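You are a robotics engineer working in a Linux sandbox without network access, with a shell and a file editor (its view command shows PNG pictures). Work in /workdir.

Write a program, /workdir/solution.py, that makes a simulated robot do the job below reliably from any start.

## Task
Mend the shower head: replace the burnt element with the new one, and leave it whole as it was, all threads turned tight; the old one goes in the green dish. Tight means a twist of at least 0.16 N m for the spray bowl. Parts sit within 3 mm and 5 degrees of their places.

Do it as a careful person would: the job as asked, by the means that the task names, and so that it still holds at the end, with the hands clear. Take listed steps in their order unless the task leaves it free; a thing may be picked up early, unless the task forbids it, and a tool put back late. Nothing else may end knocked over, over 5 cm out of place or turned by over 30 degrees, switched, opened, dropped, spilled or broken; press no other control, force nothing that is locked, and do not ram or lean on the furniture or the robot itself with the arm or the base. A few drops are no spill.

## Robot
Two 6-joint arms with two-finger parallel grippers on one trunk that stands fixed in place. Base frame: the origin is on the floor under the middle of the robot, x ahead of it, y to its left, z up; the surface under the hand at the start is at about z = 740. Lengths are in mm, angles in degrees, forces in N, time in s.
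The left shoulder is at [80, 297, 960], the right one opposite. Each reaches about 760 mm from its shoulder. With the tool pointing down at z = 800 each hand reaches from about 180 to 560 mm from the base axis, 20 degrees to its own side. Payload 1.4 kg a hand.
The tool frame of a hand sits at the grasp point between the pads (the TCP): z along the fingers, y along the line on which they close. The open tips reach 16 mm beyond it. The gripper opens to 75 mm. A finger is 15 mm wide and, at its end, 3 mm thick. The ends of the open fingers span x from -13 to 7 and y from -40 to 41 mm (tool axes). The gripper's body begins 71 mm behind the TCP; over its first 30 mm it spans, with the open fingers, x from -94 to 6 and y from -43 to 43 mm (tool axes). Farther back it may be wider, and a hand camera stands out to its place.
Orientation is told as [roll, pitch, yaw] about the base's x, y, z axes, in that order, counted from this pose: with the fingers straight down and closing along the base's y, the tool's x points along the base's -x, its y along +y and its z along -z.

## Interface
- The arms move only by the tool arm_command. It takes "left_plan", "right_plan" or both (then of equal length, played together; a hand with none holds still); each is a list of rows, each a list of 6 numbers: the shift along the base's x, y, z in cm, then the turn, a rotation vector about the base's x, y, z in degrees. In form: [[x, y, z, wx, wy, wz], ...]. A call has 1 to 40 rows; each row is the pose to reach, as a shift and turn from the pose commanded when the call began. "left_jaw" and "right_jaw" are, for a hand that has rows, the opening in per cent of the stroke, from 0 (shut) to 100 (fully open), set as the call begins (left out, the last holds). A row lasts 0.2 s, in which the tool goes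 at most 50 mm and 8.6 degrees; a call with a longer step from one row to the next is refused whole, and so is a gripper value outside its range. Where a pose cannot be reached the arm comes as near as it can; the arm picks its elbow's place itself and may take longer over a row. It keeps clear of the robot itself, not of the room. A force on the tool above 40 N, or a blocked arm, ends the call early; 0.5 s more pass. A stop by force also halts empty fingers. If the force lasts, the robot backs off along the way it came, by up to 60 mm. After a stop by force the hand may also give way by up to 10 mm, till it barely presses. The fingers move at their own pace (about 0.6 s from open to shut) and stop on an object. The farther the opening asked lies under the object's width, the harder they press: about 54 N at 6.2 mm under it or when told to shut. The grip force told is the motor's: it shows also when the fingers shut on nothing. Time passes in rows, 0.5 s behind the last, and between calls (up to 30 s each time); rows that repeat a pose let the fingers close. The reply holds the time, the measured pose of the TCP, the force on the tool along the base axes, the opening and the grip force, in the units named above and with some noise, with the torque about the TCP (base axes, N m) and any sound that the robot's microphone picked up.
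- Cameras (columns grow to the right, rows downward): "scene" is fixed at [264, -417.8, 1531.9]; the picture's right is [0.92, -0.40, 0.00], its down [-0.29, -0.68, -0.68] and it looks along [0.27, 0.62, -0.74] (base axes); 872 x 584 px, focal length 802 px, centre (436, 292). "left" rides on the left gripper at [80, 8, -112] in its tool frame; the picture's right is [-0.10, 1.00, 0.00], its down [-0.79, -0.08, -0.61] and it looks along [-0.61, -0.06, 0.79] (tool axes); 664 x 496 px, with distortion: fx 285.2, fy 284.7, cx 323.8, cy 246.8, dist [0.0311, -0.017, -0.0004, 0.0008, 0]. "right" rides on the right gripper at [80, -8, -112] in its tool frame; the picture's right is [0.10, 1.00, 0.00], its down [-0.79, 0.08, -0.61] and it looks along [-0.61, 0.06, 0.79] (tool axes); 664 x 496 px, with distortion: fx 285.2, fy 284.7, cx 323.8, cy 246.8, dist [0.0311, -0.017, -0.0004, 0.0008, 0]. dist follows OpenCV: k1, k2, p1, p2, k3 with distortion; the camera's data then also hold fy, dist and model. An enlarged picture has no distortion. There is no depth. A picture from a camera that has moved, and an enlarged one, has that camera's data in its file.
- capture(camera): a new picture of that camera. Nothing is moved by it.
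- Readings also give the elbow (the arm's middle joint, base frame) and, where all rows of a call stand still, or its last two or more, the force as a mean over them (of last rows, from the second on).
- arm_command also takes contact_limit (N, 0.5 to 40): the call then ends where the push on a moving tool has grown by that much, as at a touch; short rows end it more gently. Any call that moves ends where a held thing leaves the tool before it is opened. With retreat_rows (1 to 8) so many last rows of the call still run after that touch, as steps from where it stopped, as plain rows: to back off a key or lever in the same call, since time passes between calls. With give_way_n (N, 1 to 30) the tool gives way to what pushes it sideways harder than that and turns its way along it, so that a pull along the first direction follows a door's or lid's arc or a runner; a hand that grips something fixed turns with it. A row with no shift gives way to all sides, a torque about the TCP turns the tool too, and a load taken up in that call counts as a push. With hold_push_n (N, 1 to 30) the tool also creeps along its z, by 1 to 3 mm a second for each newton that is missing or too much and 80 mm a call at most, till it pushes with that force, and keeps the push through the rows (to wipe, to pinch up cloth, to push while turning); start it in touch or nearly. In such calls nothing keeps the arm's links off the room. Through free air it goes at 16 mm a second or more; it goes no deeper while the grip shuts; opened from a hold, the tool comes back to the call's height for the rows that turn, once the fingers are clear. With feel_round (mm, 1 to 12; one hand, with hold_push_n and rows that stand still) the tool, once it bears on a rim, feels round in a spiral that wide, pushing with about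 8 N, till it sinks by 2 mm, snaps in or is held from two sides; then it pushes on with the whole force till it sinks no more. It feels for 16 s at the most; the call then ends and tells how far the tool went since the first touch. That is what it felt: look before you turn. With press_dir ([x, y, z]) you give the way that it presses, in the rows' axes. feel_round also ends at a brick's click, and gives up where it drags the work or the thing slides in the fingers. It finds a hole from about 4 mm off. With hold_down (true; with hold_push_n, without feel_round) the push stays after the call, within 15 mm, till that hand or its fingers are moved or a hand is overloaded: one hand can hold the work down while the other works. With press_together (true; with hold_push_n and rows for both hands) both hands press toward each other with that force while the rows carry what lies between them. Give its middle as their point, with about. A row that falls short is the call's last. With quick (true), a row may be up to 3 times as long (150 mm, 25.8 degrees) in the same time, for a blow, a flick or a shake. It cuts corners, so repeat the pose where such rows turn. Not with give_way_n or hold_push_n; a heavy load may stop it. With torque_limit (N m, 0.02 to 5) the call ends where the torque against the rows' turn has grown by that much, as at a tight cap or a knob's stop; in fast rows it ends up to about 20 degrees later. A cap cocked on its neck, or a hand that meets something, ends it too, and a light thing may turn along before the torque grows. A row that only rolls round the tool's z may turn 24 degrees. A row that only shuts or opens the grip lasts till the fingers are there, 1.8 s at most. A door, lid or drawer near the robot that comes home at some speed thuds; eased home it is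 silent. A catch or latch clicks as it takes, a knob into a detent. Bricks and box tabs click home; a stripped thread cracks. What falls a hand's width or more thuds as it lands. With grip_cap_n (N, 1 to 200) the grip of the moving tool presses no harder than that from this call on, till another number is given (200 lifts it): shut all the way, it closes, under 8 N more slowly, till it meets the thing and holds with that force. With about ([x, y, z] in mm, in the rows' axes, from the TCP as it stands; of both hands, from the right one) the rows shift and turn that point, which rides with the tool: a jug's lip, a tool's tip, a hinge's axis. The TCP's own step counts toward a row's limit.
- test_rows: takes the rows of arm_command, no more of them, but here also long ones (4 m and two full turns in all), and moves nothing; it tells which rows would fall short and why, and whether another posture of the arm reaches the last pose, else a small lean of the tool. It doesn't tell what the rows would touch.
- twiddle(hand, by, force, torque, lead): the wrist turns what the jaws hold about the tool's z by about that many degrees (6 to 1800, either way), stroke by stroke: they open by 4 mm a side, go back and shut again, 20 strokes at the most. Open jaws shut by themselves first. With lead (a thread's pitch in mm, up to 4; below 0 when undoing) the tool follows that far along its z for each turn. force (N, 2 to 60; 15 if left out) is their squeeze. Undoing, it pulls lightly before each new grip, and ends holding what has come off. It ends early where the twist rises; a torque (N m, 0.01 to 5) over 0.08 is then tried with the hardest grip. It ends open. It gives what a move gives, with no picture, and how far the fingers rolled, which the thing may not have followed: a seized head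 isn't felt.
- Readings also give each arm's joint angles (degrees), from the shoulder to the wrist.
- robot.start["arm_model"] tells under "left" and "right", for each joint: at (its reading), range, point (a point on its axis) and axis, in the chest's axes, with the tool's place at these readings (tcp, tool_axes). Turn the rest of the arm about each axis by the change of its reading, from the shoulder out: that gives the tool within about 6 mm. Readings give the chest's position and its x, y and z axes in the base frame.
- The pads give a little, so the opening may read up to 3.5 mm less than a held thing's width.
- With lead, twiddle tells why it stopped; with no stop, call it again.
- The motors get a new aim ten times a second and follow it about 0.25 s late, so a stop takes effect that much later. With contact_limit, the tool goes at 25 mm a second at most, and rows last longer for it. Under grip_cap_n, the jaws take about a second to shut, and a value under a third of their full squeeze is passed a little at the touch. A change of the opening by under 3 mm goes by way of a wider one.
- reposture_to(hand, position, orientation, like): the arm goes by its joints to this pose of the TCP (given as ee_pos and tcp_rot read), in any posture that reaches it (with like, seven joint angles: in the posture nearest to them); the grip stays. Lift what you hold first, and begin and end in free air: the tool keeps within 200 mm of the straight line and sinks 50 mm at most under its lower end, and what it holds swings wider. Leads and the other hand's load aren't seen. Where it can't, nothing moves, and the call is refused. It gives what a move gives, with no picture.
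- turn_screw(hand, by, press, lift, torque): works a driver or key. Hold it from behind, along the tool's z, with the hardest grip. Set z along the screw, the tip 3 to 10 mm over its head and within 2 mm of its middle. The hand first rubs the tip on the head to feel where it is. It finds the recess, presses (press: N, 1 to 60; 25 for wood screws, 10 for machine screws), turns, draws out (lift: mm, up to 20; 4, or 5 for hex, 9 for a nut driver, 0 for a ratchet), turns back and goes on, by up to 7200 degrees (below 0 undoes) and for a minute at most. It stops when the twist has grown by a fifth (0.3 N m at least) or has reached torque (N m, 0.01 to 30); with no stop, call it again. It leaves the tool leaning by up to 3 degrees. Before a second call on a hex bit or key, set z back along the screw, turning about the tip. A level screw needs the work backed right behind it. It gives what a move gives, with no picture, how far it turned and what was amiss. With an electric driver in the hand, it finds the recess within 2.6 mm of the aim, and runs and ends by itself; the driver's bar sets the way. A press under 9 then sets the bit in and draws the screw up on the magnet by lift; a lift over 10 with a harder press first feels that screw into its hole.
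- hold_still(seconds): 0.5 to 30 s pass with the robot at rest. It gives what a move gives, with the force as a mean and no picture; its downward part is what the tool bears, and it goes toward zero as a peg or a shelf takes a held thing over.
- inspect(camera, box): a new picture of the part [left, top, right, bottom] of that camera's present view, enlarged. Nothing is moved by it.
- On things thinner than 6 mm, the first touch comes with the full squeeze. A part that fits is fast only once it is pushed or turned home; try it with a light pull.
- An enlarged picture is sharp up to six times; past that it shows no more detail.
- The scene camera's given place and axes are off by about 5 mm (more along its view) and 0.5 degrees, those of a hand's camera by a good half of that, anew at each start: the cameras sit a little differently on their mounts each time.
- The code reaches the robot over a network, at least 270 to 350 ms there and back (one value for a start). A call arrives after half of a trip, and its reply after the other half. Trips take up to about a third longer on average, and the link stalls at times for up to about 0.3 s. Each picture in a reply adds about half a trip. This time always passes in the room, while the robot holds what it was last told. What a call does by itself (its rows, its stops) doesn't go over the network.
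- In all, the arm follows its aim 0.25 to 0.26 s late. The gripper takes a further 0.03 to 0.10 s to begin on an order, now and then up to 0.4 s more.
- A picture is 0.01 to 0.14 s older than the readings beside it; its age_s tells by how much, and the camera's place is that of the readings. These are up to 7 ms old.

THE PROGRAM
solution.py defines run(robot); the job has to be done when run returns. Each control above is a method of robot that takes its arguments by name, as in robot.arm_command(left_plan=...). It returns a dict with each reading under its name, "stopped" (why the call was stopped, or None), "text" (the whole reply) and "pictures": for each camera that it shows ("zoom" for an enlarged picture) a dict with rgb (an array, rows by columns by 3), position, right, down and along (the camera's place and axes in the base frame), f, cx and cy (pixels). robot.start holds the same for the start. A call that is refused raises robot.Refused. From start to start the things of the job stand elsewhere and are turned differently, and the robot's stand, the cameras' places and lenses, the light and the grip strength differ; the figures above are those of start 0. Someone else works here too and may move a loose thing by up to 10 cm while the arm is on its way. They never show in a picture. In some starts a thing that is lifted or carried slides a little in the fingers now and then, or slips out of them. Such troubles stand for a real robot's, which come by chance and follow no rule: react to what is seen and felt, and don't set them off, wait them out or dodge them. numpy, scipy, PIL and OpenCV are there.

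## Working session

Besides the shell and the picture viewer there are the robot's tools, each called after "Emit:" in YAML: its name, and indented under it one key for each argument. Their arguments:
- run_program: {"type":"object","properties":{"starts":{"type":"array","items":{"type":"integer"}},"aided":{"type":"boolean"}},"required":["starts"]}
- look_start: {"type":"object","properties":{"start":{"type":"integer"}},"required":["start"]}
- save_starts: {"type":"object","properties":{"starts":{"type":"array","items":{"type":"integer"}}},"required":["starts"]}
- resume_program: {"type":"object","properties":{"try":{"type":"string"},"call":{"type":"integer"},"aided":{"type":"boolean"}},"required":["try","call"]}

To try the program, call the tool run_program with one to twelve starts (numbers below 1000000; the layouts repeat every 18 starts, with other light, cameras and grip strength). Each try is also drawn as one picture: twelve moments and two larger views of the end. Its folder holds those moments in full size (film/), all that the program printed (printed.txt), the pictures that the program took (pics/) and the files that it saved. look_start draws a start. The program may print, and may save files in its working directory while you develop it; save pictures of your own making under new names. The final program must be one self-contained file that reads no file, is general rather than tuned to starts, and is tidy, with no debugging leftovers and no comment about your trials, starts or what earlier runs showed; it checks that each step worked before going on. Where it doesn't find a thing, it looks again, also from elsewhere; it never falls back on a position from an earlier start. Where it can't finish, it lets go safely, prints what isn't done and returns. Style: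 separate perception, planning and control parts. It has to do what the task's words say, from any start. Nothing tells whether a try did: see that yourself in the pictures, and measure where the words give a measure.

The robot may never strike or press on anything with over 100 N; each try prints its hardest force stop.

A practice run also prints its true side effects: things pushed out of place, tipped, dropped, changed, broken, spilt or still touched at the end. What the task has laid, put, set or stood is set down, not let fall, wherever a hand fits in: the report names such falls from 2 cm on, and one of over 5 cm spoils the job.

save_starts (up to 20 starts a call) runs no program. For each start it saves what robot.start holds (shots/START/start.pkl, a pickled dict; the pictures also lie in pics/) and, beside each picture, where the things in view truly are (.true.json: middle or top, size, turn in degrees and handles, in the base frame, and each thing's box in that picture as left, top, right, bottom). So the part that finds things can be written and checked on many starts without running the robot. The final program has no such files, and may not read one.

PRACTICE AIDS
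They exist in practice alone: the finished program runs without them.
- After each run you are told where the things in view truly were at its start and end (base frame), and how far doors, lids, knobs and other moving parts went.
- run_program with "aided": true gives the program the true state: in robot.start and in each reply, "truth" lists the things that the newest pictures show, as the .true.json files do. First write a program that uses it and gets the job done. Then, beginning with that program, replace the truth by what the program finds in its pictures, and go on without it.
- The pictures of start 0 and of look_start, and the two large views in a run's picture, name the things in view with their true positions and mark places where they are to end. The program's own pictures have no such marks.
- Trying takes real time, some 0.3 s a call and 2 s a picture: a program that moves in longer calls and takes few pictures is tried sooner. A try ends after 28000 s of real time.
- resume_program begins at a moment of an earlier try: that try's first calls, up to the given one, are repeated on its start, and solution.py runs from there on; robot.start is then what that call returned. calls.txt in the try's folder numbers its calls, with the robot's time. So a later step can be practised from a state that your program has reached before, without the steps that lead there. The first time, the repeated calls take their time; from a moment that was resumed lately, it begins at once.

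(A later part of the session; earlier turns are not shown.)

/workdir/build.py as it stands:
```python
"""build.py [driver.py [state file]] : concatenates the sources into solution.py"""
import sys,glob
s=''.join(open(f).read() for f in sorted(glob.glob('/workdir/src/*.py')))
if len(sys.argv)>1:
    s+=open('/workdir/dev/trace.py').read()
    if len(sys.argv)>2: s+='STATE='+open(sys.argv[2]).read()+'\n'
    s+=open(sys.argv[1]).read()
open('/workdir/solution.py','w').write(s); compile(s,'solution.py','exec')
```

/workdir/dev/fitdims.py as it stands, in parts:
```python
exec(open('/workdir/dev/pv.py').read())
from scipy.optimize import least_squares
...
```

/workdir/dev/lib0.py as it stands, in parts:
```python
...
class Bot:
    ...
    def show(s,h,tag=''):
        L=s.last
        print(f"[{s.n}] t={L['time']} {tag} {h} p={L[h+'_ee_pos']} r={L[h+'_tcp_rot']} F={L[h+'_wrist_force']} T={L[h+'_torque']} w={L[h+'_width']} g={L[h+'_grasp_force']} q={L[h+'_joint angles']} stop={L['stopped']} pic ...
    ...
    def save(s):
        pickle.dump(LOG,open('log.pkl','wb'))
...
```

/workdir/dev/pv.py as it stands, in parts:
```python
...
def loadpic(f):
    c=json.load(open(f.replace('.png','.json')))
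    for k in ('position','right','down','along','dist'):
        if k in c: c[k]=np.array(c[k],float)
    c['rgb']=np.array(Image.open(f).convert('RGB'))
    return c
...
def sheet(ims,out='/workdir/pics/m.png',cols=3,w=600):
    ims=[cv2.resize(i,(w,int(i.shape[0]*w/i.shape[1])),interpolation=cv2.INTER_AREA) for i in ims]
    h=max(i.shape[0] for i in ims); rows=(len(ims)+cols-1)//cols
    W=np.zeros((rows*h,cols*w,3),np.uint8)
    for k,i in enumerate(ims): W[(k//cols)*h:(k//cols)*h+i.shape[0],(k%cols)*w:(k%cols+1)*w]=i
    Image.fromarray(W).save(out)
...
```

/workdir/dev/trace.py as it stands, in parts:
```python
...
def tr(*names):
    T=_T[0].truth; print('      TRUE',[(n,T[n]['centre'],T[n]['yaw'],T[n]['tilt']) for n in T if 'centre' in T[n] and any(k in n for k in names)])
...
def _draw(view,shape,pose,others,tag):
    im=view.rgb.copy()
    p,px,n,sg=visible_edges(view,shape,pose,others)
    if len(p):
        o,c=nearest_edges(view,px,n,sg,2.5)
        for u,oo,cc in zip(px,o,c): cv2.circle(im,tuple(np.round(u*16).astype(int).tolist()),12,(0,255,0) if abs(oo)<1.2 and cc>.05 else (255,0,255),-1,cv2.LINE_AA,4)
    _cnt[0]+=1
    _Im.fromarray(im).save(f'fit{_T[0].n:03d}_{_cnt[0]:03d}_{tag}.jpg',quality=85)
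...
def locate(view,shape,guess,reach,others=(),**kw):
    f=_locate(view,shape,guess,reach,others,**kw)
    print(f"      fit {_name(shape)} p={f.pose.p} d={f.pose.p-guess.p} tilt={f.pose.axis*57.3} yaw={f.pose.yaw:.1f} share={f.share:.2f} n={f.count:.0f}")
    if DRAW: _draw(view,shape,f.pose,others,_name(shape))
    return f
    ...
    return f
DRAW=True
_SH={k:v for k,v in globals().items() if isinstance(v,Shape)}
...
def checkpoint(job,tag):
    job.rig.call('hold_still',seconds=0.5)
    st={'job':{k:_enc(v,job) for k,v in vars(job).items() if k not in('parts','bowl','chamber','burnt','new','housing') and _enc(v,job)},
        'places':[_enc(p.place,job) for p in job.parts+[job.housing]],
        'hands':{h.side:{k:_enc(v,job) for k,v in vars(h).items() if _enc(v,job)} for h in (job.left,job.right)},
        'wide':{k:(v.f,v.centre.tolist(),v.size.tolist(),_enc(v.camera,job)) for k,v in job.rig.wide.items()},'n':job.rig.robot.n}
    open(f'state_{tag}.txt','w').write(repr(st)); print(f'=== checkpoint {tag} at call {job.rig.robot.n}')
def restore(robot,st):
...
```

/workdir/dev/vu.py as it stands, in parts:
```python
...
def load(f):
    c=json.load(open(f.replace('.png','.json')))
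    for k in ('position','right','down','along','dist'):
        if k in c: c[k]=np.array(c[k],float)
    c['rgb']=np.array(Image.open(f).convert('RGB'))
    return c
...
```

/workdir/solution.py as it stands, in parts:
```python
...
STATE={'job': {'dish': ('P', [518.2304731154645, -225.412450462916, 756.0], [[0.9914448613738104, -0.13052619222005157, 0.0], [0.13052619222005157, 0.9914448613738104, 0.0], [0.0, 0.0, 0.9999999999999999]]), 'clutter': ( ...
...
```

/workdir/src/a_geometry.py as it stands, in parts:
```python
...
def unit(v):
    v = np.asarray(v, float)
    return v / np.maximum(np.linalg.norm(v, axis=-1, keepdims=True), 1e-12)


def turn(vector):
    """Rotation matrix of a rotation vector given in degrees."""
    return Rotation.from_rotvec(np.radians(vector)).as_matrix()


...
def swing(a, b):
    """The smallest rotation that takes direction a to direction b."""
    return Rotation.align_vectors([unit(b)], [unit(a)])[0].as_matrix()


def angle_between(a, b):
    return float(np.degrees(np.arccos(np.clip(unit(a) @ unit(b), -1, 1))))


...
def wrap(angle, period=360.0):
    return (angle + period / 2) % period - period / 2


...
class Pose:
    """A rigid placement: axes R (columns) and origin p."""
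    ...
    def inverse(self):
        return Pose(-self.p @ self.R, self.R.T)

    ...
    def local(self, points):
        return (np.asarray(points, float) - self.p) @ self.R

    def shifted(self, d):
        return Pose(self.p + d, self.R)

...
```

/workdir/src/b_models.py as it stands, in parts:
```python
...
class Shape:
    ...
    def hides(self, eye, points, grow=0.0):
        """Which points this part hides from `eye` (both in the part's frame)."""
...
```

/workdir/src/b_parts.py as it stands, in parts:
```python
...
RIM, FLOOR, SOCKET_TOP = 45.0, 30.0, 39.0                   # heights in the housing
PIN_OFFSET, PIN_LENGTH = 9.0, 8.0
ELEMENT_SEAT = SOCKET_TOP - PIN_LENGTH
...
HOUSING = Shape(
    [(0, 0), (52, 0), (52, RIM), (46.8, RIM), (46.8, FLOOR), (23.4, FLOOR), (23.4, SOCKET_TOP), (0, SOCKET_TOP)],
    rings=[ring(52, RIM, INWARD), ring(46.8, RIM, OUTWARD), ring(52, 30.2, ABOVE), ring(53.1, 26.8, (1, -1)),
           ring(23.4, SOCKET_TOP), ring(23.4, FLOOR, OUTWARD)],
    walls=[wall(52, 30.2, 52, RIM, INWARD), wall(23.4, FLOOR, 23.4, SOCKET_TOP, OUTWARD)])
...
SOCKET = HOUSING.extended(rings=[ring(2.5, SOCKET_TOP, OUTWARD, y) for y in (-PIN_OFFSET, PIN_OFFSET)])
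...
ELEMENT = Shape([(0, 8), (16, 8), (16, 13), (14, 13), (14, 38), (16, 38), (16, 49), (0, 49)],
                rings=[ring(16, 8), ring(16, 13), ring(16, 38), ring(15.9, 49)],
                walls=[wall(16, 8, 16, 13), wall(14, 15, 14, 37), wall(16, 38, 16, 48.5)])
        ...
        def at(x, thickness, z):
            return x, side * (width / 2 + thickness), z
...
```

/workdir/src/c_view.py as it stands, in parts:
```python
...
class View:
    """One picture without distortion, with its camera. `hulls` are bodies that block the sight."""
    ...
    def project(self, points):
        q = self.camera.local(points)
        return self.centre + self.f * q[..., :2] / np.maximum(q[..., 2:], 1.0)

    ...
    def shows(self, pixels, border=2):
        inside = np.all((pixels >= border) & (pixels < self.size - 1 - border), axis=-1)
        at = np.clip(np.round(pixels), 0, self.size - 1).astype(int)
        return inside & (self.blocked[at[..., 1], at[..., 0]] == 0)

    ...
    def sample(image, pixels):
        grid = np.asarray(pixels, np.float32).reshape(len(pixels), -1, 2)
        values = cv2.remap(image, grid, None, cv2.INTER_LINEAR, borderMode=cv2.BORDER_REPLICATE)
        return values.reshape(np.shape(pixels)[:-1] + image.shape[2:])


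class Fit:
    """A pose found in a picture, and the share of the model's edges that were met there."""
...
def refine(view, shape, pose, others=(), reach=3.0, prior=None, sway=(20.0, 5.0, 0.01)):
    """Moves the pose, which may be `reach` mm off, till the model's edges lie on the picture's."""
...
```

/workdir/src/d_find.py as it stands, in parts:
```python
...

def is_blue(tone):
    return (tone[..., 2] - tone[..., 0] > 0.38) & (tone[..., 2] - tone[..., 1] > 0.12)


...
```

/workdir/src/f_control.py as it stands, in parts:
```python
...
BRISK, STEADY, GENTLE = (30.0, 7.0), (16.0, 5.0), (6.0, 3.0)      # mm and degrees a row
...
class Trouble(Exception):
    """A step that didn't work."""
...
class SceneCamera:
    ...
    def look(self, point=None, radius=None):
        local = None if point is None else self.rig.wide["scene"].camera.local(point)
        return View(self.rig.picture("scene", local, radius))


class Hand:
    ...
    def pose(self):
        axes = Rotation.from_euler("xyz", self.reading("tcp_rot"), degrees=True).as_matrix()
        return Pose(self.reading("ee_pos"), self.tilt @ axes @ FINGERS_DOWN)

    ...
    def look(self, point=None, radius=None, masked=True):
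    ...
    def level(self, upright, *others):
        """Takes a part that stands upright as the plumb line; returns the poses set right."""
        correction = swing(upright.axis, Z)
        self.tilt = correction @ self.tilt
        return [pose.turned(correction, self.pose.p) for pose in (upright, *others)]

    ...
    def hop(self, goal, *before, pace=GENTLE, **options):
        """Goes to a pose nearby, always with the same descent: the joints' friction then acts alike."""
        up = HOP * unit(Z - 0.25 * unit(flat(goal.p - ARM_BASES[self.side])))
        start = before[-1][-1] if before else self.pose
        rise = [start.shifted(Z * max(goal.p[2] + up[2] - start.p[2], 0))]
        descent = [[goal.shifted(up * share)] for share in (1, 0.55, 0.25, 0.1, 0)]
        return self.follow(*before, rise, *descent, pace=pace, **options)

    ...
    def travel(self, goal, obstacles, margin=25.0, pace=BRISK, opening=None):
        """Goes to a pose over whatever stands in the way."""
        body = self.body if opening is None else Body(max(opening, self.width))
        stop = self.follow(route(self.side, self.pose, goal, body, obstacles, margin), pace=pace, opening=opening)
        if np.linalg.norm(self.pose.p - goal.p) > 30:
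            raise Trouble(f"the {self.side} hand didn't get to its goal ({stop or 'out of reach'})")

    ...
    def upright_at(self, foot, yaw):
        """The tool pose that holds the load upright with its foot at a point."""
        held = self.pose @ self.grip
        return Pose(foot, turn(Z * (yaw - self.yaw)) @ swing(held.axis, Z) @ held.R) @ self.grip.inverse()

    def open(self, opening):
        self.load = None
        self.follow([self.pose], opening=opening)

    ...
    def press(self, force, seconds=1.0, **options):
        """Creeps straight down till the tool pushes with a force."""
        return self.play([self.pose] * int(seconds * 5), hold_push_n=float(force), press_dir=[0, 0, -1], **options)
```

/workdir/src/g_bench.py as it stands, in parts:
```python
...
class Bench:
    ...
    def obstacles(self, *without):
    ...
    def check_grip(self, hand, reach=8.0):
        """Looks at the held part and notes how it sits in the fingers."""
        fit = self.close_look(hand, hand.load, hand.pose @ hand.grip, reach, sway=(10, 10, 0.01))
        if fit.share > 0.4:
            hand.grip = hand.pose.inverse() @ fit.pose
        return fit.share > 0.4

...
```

View /workdir/pics/m.png

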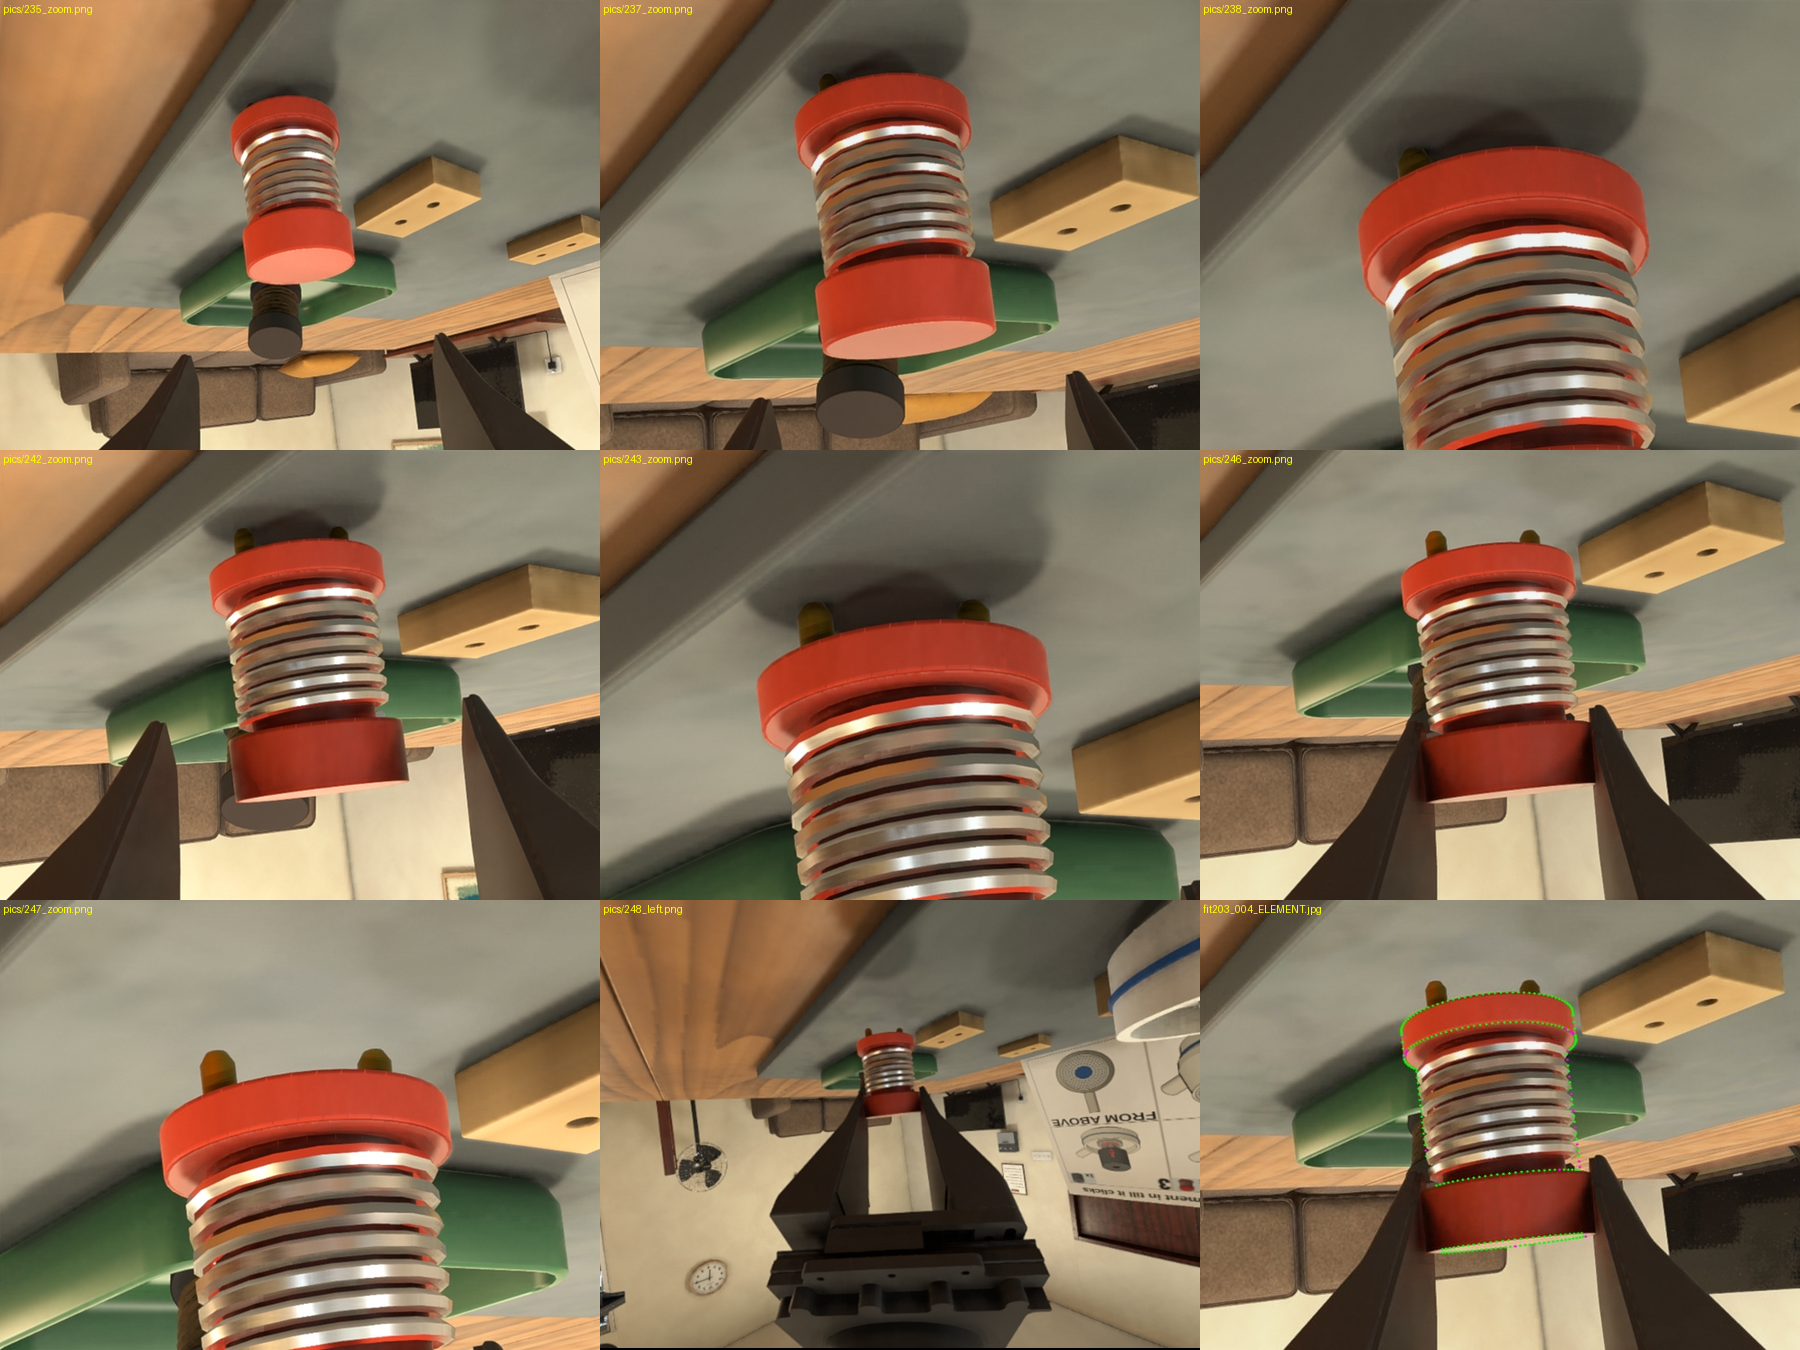

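View /workdir/runs/022_start14/film.png

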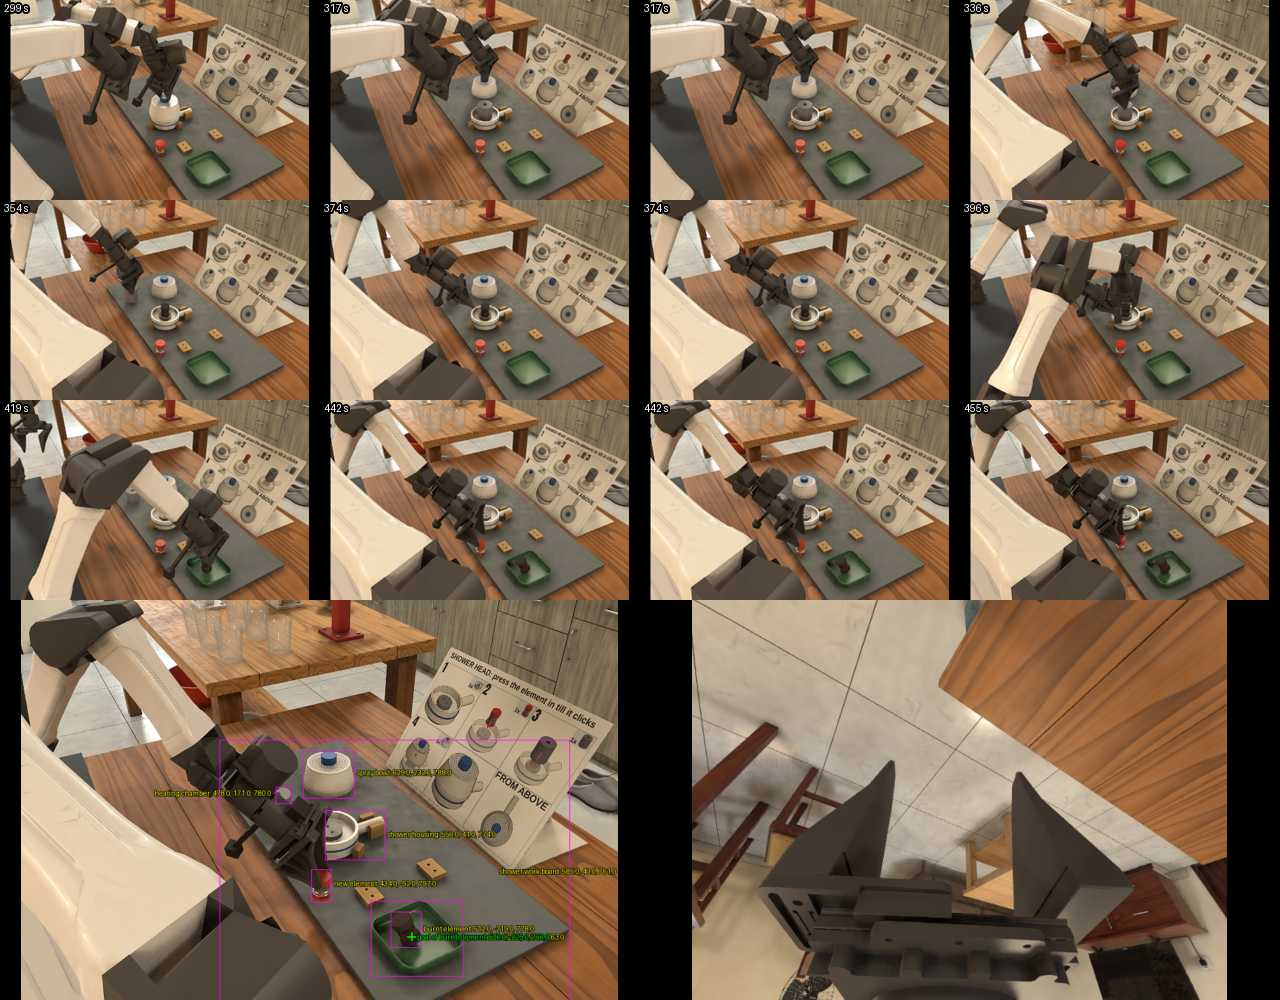

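```bash
cd /workdir && grep -n "TRUE\|fit CHAMBER" runs/021_start14/printed.txt | cut -c1-220; tail -n 60 runs/022_start14/calls.txt | cut -c1-200
```

```text
13:      TRUE [('spray bowl', [629.0, 232.0, 788.0], 111.0, 0), ('shower housing', [556.0, 40.0, 774.0], -90.0, 0)]
17:      fit CHAMBER p=[522.6  36.4 787.7] d=[-0.3  8.7  5.7] tilt=[ 0.7  1.1 57.3] yaw=2.9 share=0.87 n=202
20:      fit CHAMBER p=[523.7  38.1 786.2] d=[ 0.   0.1 -1.7] tilt=[ 0.3 -0.1 57.3] yaw=2.9 share=0.87 n=290
23:      fit CHAMBER p=[523.5  37.5 786.3] d=[-0.6 -0.5  0.1] tilt=[ 0.  -0.1 57.3] yaw=2.9 share=0.84 n=280
26:      fit CHAMBER p=[523.9  37.4 786.7] d=[0.3 0.1 0.5] tilt=[-0.1  0.1 57.3] yaw=2.9 share=0.83 n=283
29:      fit CHAMBER p=[523.1  36.6 786.4] d=[-0.7 -0.9 -0.4] tilt=[-0.  -0.  57.3] yaw=2.9 share=0.82 n=277
31:      TRUE [('heating chamber', [525.0, 41.0, 810.0], -90.0, 0), ('shower housing', [556.0, 40.0, 774.0], -90.0, 0)]
33:      TRUE [('heating chamber', [525.0, 40.0, 870.0], -90.0, 0), ('shower housing', [556.0, 40.0, 774.0], -90.0, 0)]
36:      fit CHAMBER p=[470.2 229.1 769.9] d=[-0.2  0.7  0.2] tilt=[-0.1 -0.8 57.3] yaw=23.4 share=0.86 n=213
42:      fit CHAMBER p=[475.1 226.4 755.4] d=[ 0.8 -0.1  0.9] tilt=[-0.4 -0.7 57.3] yaw=23.2 share=0.75 n=245
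43:      TRUE [('heating chamber', [475.0, 227.0, 780.0], -70.0, 0), ('shower housing', [556.0, 40.0, 774.0], -90.0, 0)]
55:      TRUE [('shower housing', [557.0, 39.0, 774.0], -90.0, 0)]
67:      TRUE [('burnt element', [528.0, 41.0, 847.0], -90.0, 0), ('shower housing', [558.0, 40.0, 774.0], -90.0, 0)]
77:      TRUE [('burnt element', [519.0, -225.0, 784.0], -131.0, 2), ('green dish', [526.0, -225.0, 763.0], -90.0, 0)]
81:      TRUE [('burnt element', [503.0, -201.0, 772.0], -129.0, 90), ('green dish', [525.0, -225.0, 763.0], -90.0, 0)]
147 332.6 s arm_command
148 332.9 s inspect
149 335.8 s arm_command
150 336.2 s inspect
151 339.3 s arm_command
152 339.7 s inspect
153 343.0 s arm_command
154 343.4 s inspect
155 346.3 s arm_command
156 349.6 s arm_command
157 354.1 s arm_command
158 354.2 s inspect
159 356.4 s arm_command
160 360.2 s arm_command
161 361.6 s arm_command
162 363.1 s arm_command
163 363.4 s inspect
164 365.5 s hold_still
165 366.7 s arm_command
166 370.7 s arm_command
167 371.1 s inspect
168 374.4 s arm_command
169 374.6 s inspect
170 377.7 s arm_command
171 381.6 s arm_command
172 387.4 s arm_command
173 387.7 s inspect
174 391.9 s arm_command
175 392.3 s inspect
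176 395.5 s arm_command
177 395.7 s inspect
178 398.7 s arm_command
179 401.4 s arm_command
180 402.8 s arm_command
181 408.3 s arm_command
182 409.7 s hold_still
183 412.8 s arm_command
184 413.1 s capture
185 415.1 s arm_command
186 418.9 s arm_command
187 420.3 s arm_command
188 422.1 s arm_command
189 422.5 s capture
190 427.4 s arm_command
191 428.8 s hold_still
192 435.6 s arm_command
193 436.0 s inspect
194 440.3 s arm_command
195 440.6 s inspect
196 441.8 s inspect
197 443.3 s hold_still
198 445.8 s arm_command
199 446.1 s inspect
200 447.3 s inspect
201 449.5 s arm_command
202 451.6 s arm_command
203 451.9 s inspect
204 452.9 s inspect
205 453.5 s capture
206 455.0 s hold_still
```

```bash
cd /workdir && ls runs/022_start14/film; python - <<'E'
from PIL import Image
import glob
fs=sorted(glob.glob('/workdir/runs/022_start14/film/*.png'))[4:10]+sorted(glob.glob('/workdir/runs/021_start14/film/*.png'))[-3:]
W=Image.new('RGB',(1800,1260))
for k,f in enumerate(fs):
    im=Image.open(f); s=im.size[0]/872
    W.paste(im.crop((int(220*s),int(130*s),int(620*s),int(410*s))).resize((600,420)),((k%3)*600,(k//3)*420))
W.save('/workdir/pics/m.png'); print(fs)
E
```

```text
00_299s.png
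01_317s.png
02_317s.png
03_336s.png
04_354s.png
05_374s.png
06_374s.png
07_396s.png
08_419s.png
09_442s.png
10_442s.png
11_455s.png
['/workdir/runs/022_start14/film/04_354s.png', '/workdir/runs/022_start14/film/05_374s.png', '/workdir/runs/022_start14/film/06_374s.png', '/workdir/runs/022_start14/film/07_396s.png', '/workdir/runs/022_start14/film/08_419s.png', '/workdir/runs/022_start14/film/09_442s.png', '/workdir/runs/021_start14/film/09_333s.png', '/workdir/runs/021_start14/film/10_375s.png', '/workdir/runs/021_start14/film/11_433s.png']
```

View /workdir/pics/m.png

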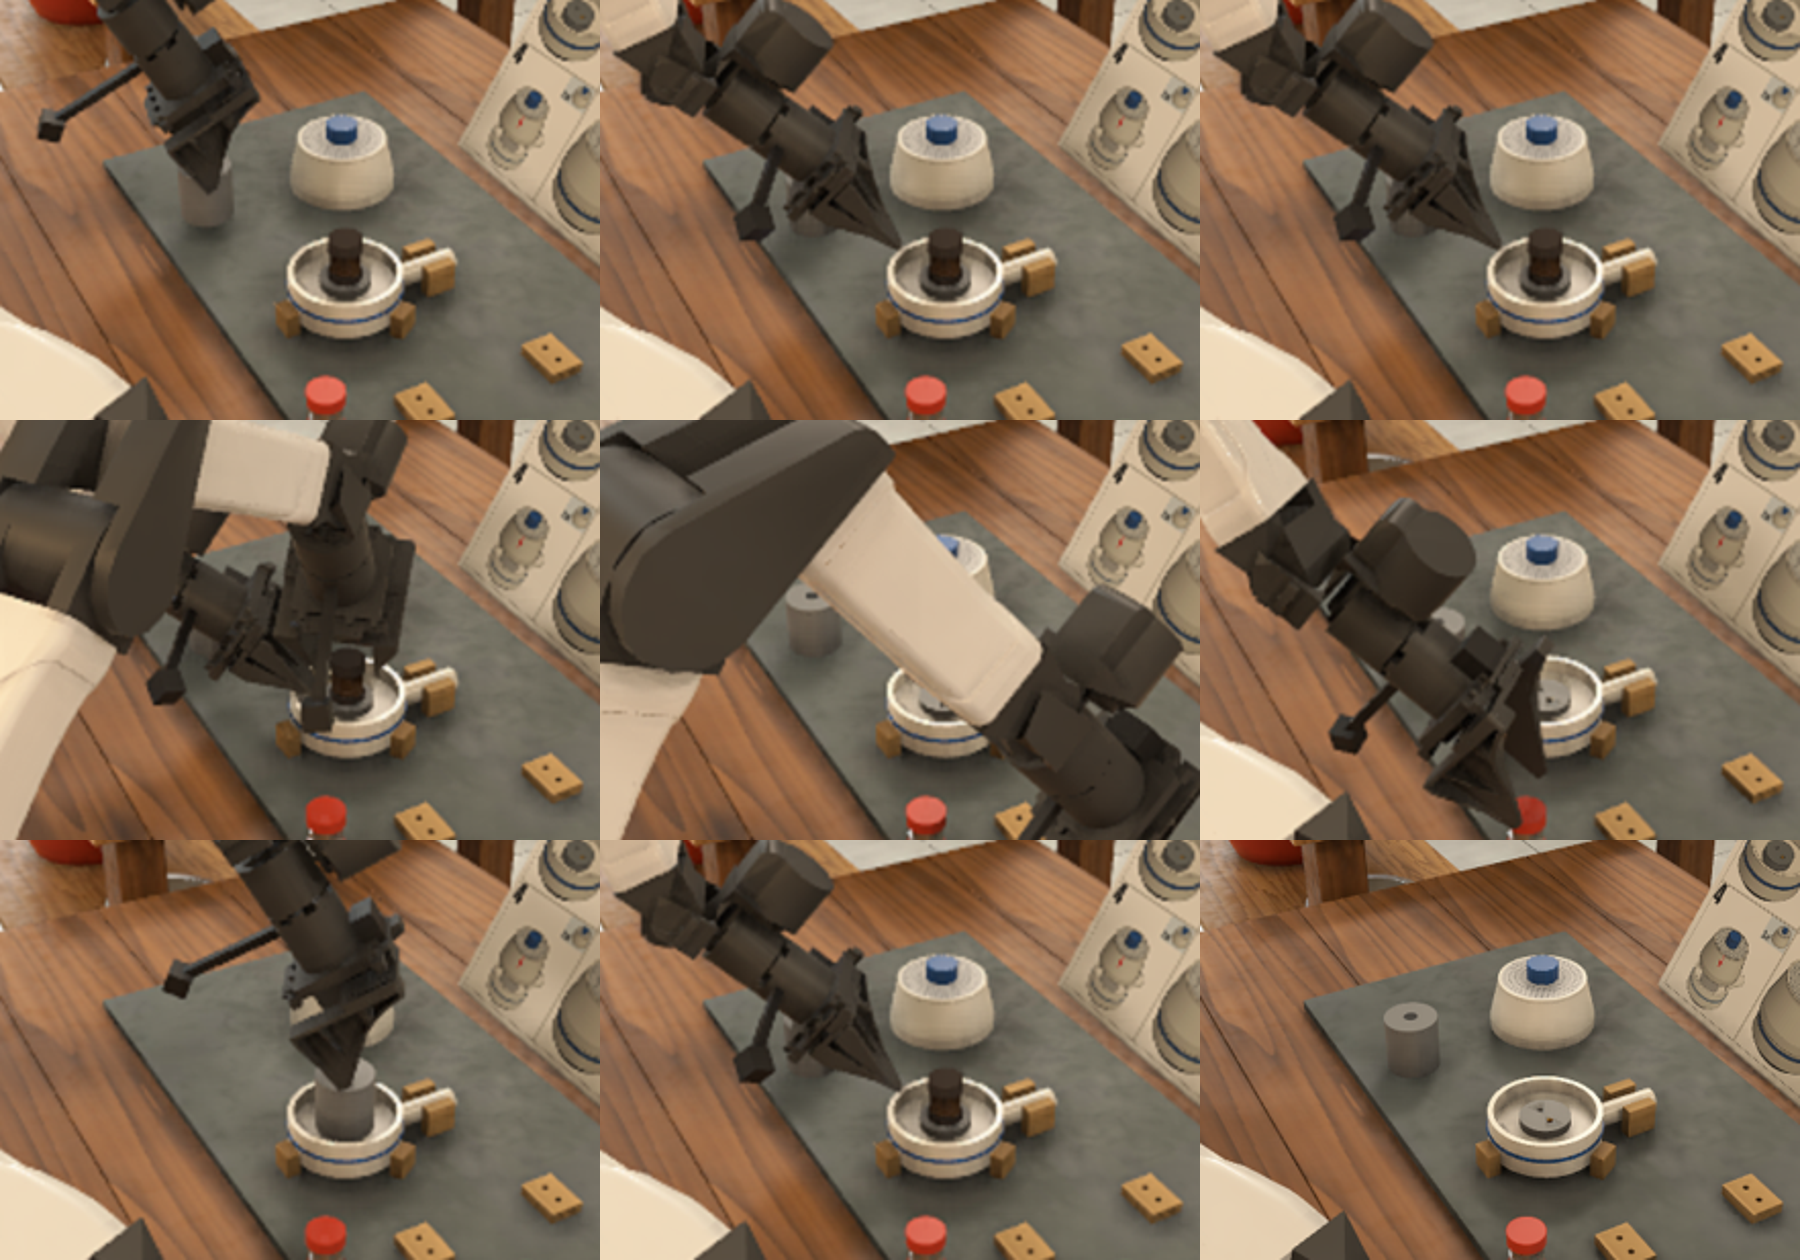

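```bash
cd /workdir && python - <<'E'
exec(open('dev/pv.py').read())
ims=[]
for n in (238,243,247):
    v=View(loadpic(f'runs/022_start14/pics/{n}_zoom.png'))
    t=v.tone
    yel=t[...,1]-t[...,2]; warm=t[...,0]-t[...,1]
    ims+= [v.rgb[100:300,150:520], np.repeat((np.clip(yel/0.8,0,1)*255).astype(np.uint8)[100:300,150:520,None],3,2),np.repeat((np.clip(warm/0.8,0,1)*255).astype(np.uint8)[100:300,150:520,None],3,2)]
    if n==243:
        for p in [(238,185),(412,175),(320,170),(320,205),(100,100),(620,260)]: print(p,v.rgb[p[1],p[0]],yel[p[1],p[0]],warm[p[1],p[0]])
    if n==247:
        for p in [(240,185),(230,185),(250,185),(412,175),(320,170),(320,205)]: print(p,v.rgb[p[1],p[0]],yel[p[1],p[0]],warm[p[1],p[0]])
sheet(ims)
E
```

```text
(238, 185) [68 49  9] 0.80239415 0.22488546
(412, 175) [32 22  2] 0.55030537 0.18526268
(320, 170) [42 31 25] 0.12421465 0.17287207
(320, 205) [166  53  32] 0.3026328 0.89499855
(100, 100) [78 70 60] 0.114675045 0.07037687
(620, 260) [141 137 117] 0.12860394 0.027534962
(240, 185) [131  67   2] 1.1949286 0.5267005
(230, 185) [143  68   1] 1.2756329 0.58179045
(250, 185) [98 66 12] 0.8881855 0.29040098
(412, 175) [84 53  7] 0.8864403 0.32805443
(320, 170) [177 170 152] 0.099161625 0.030268192
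(320, 205) [208  68  41] 0.33291674 0.9246621
```

View /workdir/pics/m.png

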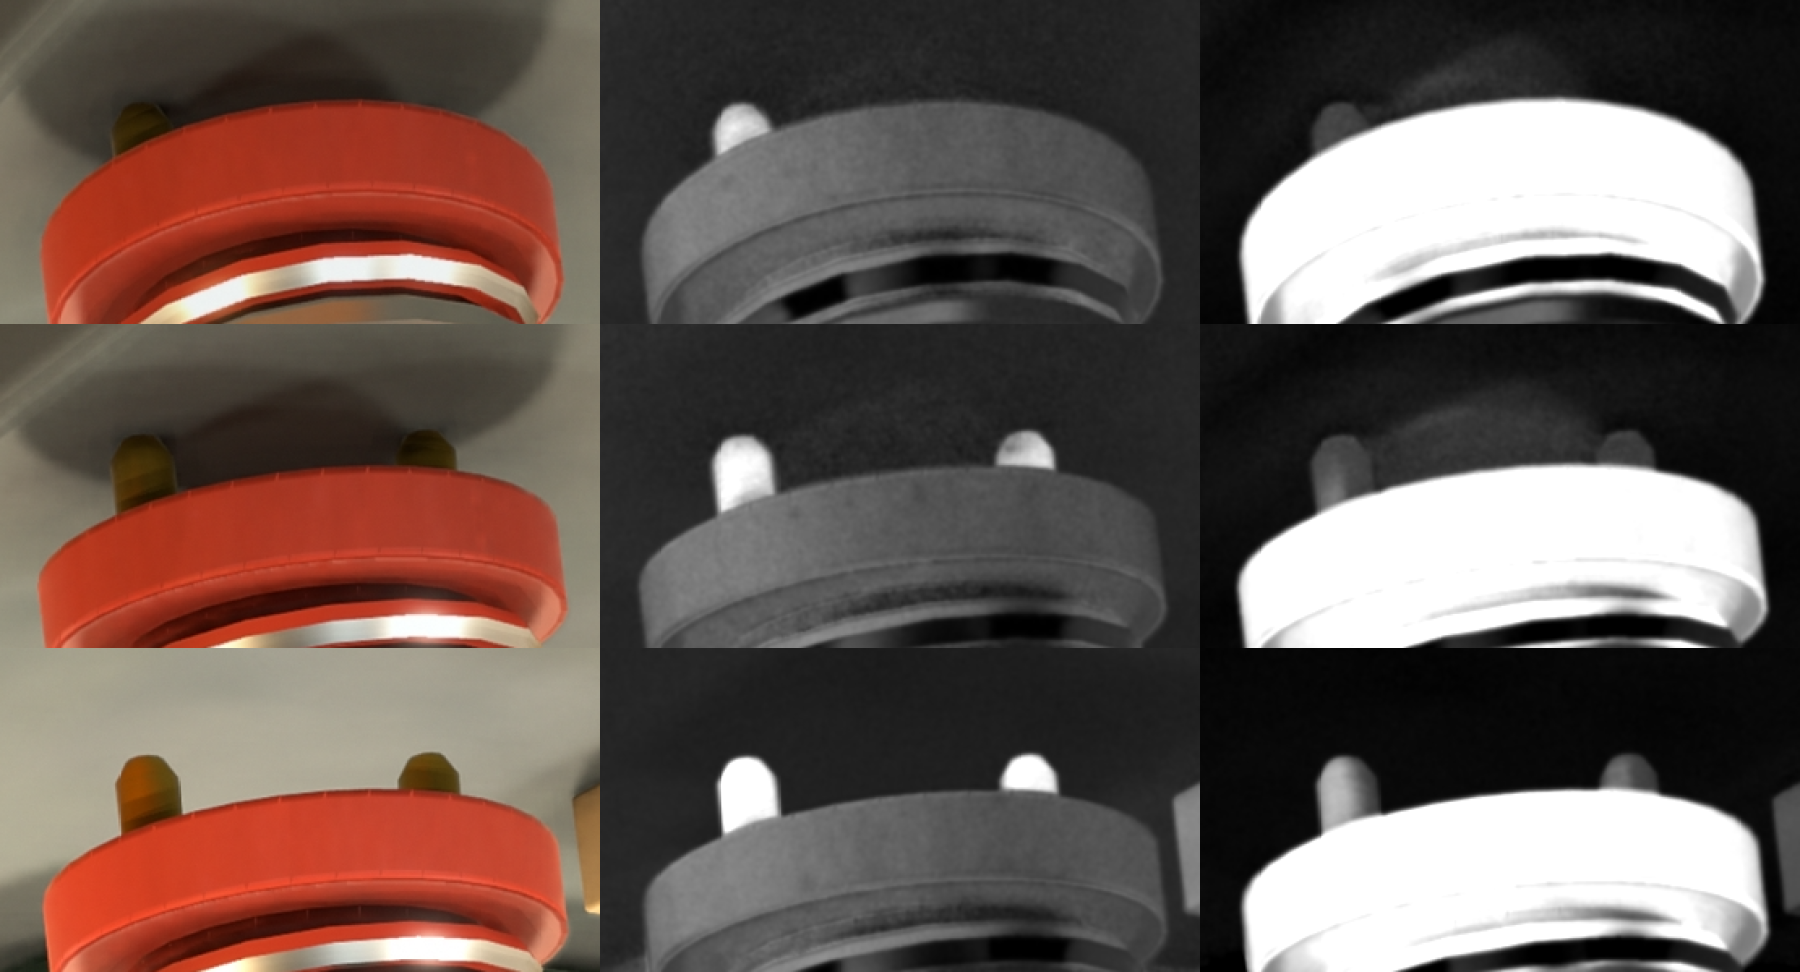

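```bash
cd /workdir && python - <<'E'
p='src/d_find.py'; s=open(p).read()
s=s.replace('''def is_blue(tone):''','''def fit_pins(view, pose):
    """Gives an element's pose the spin (up to half a turn) at which its brass pins show."""
    rgb = cv2.GaussianBlur(view.rgb.astype(np.float32), (0, 0), 0.9)
    brass = np.clip(((rgb[..., 1] - rgb[..., 2]) / (rgb[..., 1] + 8) - 0.5) / 0.12, -1, 1)
    eye = pose.local(view.camera.p)
    across = unit(np.cross(Z, eye))
    pin = np.array([across * x + Z * h for h in np.arange(-0.1, PIN_LENGTH, 0.2) for x in np.arange(-1.9, 2, 0.2)
                    if abs(x) < 1.2 + 0.4 * h])
    best = Fit(pose)
    for spin in np.arange(-90, 90, 1.0):
        points = np.concatenate([pin + turn(Z * spin) @ Y * y for y in (-PIN_OFFSET, PIN_OFFSET)])
        pixels = view.project(pose.at(points))
        votes = view.sample(brass, pixels) * (view.shows(pixels) & ~ELEMENT.hides(eye, points))
        if votes.sum() > max(best.count, 25):
            best = Fit(pose @ Pose(R=turn(Z * spin)), votes.sum() / np.abs(votes).sum(), votes.sum())
    return best


def is_blue(tone):''')
open(p,'w').write(s)
E
python - <<'E'
exec(open('/workdir/dev/pv.py').read())
R=swing(Z,[0,3,57.2])
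for n,p in ((238,[429.4,-100.2,760.1]),(242,[430.8,-98.9,760]),(243,[430.8,-98.9,760]),(246,[430.7,-99.2,782.]),(247,[430.7,-99.2,782.])):
    v=View(loadpic(f'/workdir/runs/022_start14/pics/{n}_zoom.png'))
    f=locate(v,ELEMENT,Pose(p,R),6)
    t=time.time(); g=fit_pins(v,f.pose)
    print(n,f.pose.p,f.pose.axis*57.3,f.share,'spin',g.pose.yaw,g.share,g.count,time.time()-t)
E
```

```text
238 [ 429.85 -102.2   759.33] [ 0.54  2.66 57.24] 0.9586855173110962 spin -65.98376638605365 0.7167496 122.83485 0.27259087562561035
242 [ 430.67 -100.21  759.66] [ 0.11  3.   57.22] 0.8664178252220154 spin -65.97180038344975 0.62439215 281.35175 0.24290776252746582
243 [ 430.7  -100.35  759.51] [ 0.54  2.71 57.23] 0.9551000595092773 spin -65.98281888124895 0.6826311 347.17053 0.24834084510803223
246 [ 430.63 -100.53  781.58] [-0.    2.95 57.22] 0.8726327419281006 spin -65.97167056887952 0.67457265 323.08847 0.2625401020050049
247 [ 430.37 -100.33  781.91] [-0.06  2.94 57.22] 0.9362682700157166 spin -65.97148773335559 0.769843 388.0525 0.28455448150634766
```

```bash
cd /workdir && cat >> src/h_job.py <<'E'

    def see_held(self, hand, reach=5.0):
        """Looks at the held part and the housing under it; returns the part's pose in the housing."""
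        part = hand.load
        if not self.check_grip(hand):
            raise Trouble(f"the {part.name} can't be made out in the fingers")
        if part is self.new:
            held = hand.pose @ hand.grip
            fit = fit_pins(hand.look(held.at(Z * 8), 25), held)
            if fit.share > 0.4:
                hand.grip = hand.pose.inverse() @ fit.pose
        view = hand.look(self.housing.place.at(Z * SOCKET_TOP), 50 + reach)
        others = [(part.shape, hand.pose @ hand.grip)]
        if part is self.chamber:
            others.append((ELEMENT, self.housing.place.shifted(Z * ELEMENT_SEAT)))
        fit = locate(view, HOUSING, self.housing.place, reach, others)
        if fit.share < 0.4:
            raise Trouble("the housing can't be made out")
        if part is self.new:
            fit = fit_holes(hand.look(fit.pose.at(Z * SOCKET_TOP), 28), fit.pose, others)
        self.housing.place, = hand.level(fit.pose)
        return self.housing.place.inverse() @ hand.pose @ hand.grip

    def line_up(self, hand, height, within, yaw=None, reach=5.0):
        """Brings the held part over the housing's middle by sight; with no yaw, pins over holes."""
        for attempt in range(8):
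            seen = self.see_held(hand, reach if attempt == 0 else 5.0)
            spin = wrap(seen.yaw, 180) if yaw is None else 0.0
            slack = 1 + 0.15 * attempt
            print("line_up", seen.p, seen.axis * 57.3, spin); tr(hand.load.name, "housing")
            if (np.hypot(*seen.p[:2]) < within * slack and abs(seen.p[2] - height) < 2.5 * slack
                    and abs(spin) < 2.5 * slack and angle_between(seen.axis, Z) < 1.5 * slack):
                return
            hand.hop(hand.upright_at(self.housing.place.at(Z * height), hand.yaw - spin if yaw is None else yaw))
E
python - <<'E'
p='/workdir/src/d_find.py'; s=open(p).read()
s=s.replace('''def is_blue(tone):''','''def fit_holes(view, pose, others=()):
    """Sharpens the housing's pose, its spin included, on the socket and its two holes."""
    fits = [refine(view, SOCKET, pose @ Pose(R=turn(Z * spin)), others, 1.2, pose, (0.7, 0.3, 12.0))
            for spin in (-8, 0, 8)]
    return max(fits, key=lambda fit: fit.count)


def is_blue(tone):''')
open(p,'w').write(s)
p='/workdir/dev/trace.py'; s=open(p).read()
s=s.replace("DRAW=True",'''_pins=fit_pins
def fit_pins(view,pose):
    f=_pins(view,pose)
    print(f"      pins yaw={f.pose.yaw:.1f} share={f.share:.2f} n={f.count:.0f}")
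    return f
_holes=fit_holes
def fit_holes(view,pose,others=()):
    f=_holes(view,pose,others)
    print(f"      holes p={f.pose.p} d={f.pose.p-pose.p} yaw={f.pose.yaw:.1f} from {pose.yaw:.1f} share={f.share:.2f} n={f.count:.0f}")
    if DRAW: _draw(view,SOCKET,f.pose,others,'holes')
    return f
DRAW=True''')
open(p,'w').write(s)
E
cat > dev/x1.py <<'E'
def run(robot):
    j=restore(robot,STATE); L=j.left
    j.chamber.place=Pose([478,171,752])
    held=L.pose@L.grip
    L.grip=L.pose.inverse()@fit_pins(L.look(held.at(Z*8),25),held).pose
    held=L.pose@L.grip
    yaw=L.yaw+wrap(j.housing.place.yaw-held.yaw,180); print('yaw',yaw)
    L.travel(L.upright_at(j.housing.place.at(Z*66),yaw),j.obstacles(),16,STEADY)
    j.line_up(L,60,3.0,reach=25)
    j.line_up(L,43,0.7)
    checkpoint(j,'lined')
    L.press(4,2.0)
    print(j.see_held(L).p); tr('new')
    L.press(12,2.0)
    print(j.see_held(L).p); tr('new')
    L.press(25,2.0)
    print(j.see_held(L).p); tr('new')
    checkpoint(j,'pressed')
E
python build.py dev/x1.py runs/022_start14/state_holding.txt
```

```text
(no output)
```

Emit:
resume_program:
  try: "022_start14"
  call: 206
  aided: true

```text
start 14: the program ran to its end; ended at 535 s after 62 calls; force stops 0; side effects: shower element is still touched; picture: runs/023_start14/film.png
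truly, at the start (base frame, mm): new element middle [433.0, -92.0, 776.0], turned 23.0 degrees; spray bowl middle [525.0, 40.0, 824.0], turned -90.0 degrees; scrap dish top [525.0, -225.0, 756.0], turned -90.0 degrees; green dish middle [525.0, -225.0, 763.0], turned -90.0 degrees; shower housing middle [556.0, 40.0, 774.0], turned -90.0 degrees; shower work board middle [585.0, 40.0, 761.0], turned -90.0 degrees
truly, at the end (base frame, mm): heating chamber middle [479.0, 171.0, 780.0], turned -69.0 degrees; new element middle [529.0, 40.0, 809.0], turned 91.0 degrees; spray bowl middle [629.0, 232.0, 788.0], turned 111.0 degrees; burnt element middle [512.0, -219.0, 778.0], turned -132.0 degrees; scrap dish top [526.0, -225.0, 756.0], turned -90.0 degrees; shower housing middle [559.0, 40.0, 775.0], turned -90.0 degrees; shower work board middle [586.0, 40.0, 761.0], turned -90.0 degrees; green dish middle [526.0, -225.0, 763.0], turned -90.0 degrees; shower leaflet middle [878.0, 32.0, 873.0], turned -92.0 degrees
mera': 'left', 'box': [210, 113, 431, 278]}
      fit ELEMENT p=[523.6  37.4 787.1] d=[-0.5 -0.1 -0.5] tilt=[ 1.7  0.3 57.3] yaw=1.1 share=0.86 n=217
[255] inspect {'camera': 'left', 'box': [251, 108, 383, 206]}
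      pins yaw=1.1 share=0.00 n=0
[256] inspect {'camera': 'left', 'box': [171, 49, 464, 267]}
      fit HOUSING p=[523.4  37.4 756.4] d=[ 0.4  0.1 -0.4] tilt=[ 0.2 -0.2 57.3] yaw=0.7 share=0.92 n=679
[257] inspect {'camera': 'left', 'box': [243, 102, 391, 213]}
      holes p=[523.2  37.2 756.6] d=[-0.2 -0.1  0.2] yaw=4.2 from 0.7 share=0.96 n=532
[ 0.5  0.2 30.6]
      TRUE [('new element', [525.0, 41.0, 808.0], 90.0, 0)]
[258] t=523.3 arm_ left 10 [0. 0. 0. 0. 0. 0.] {'hold_push_n': 12.0, 'press_dir': [0, 0, -1]} -> p=[519.4, 34.9, 832.9] r=[-2.7, -53.6, 23.8] F=[-10.3, 2.9, 13.0] Tz=-0.05 w=31.0 g=43.8 
[259] inspect {'camera': 'left', 'box': [210, 112, 431, 277]}
      fit ELEMENT p=[524.5  37.3 785.7] d=[-1.  -0.4  0.3] tilt=[ 1.3  0.2 57.3] yaw=1.2 share=0.85 n=190
[260] inspect {'camera': 'left', 'box': [250, 107, 383, 207]}
      pins yaw=1.2 share=0.00 n=0
[261] inspect {'camera': 'left', 'box': [170, 49, 465, 270]}
      fit HOUSING p=[524.2  37.1 755. ] d=[ 0.7  0.  -1.7] tilt=[ 0.5 -0.  57.3] yaw=4.2 share=0.91 n=668
[262] inspect {'camera': 'left', 'box': [242, 101, 392, 213]}
      holes p=[523.9  36.8 755. ] d=[-0.2 -0.3  0. ] yaw=3.4 from 4.2 share=0.97 n=523
[ 0.5  0.2 30.8]
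      TRUE [('new element', [527.0, 40.0, 808.0], 90.0, 1)]
[263] t=530.0 arm_ left 10 [0. 0. 0. 0. 0. 0.] {'hold_push_n': 25.0, 'press_dir': [0, 0, -1]} -> p=[522.8, 35.4, 830.2] r=[-2.4, -56.4, 24.2] F=[-18.0, -1.4, 25.0] Tz=-0.07 w=31.0 g=43.1 
[264] inspect {'camera': 'left', 'box': [210, 112, 431, 277]}
      fit ELEMENT p=[527.1  37.6 783.8] d=[-3.4 -1.5  0.4] tilt=[ 2.   0.5 57.3] yaw=1.9 share=0.83 n=188
[265] inspect {'camera': 'left', 'box': [248, 105, 384, 207]}
      pins yaw=1.9 share=0.00 n=0
[266] inspect {'camera': 'left', 'box': [164, 45, 470, 274]}
      fit HOUSING p=[525.9  37.5 752.8] d=[ 1.3  0.7 -2.3] tilt=[ 1.8  0.2 57.3] yaw=3.4 share=0.90 n=645
[267] inspect {'camera': 'left', 'box': [240, 99, 393, 213]}
      holes p=[525.9  37.5 752.7] d=[ 0.   0.  -0.1] yaw=-1.2 from 3.4 share=0.96 n=498
[ 0.3  0.1 31.1]
      TRUE [('new element', [529.0, 40.0, 809.0], 91.0, 2)]
[268] t=535.3 hold left   {'seconds': 0.5} -> p=[523.0, 35.5, 830.2] r=[-2.4, -56.5, 24.3] F=[-17.6, -0.4, 25.2] Tz=-0.08 w=31.0 g=43.2 
=== checkpoint pressed at call 268
```

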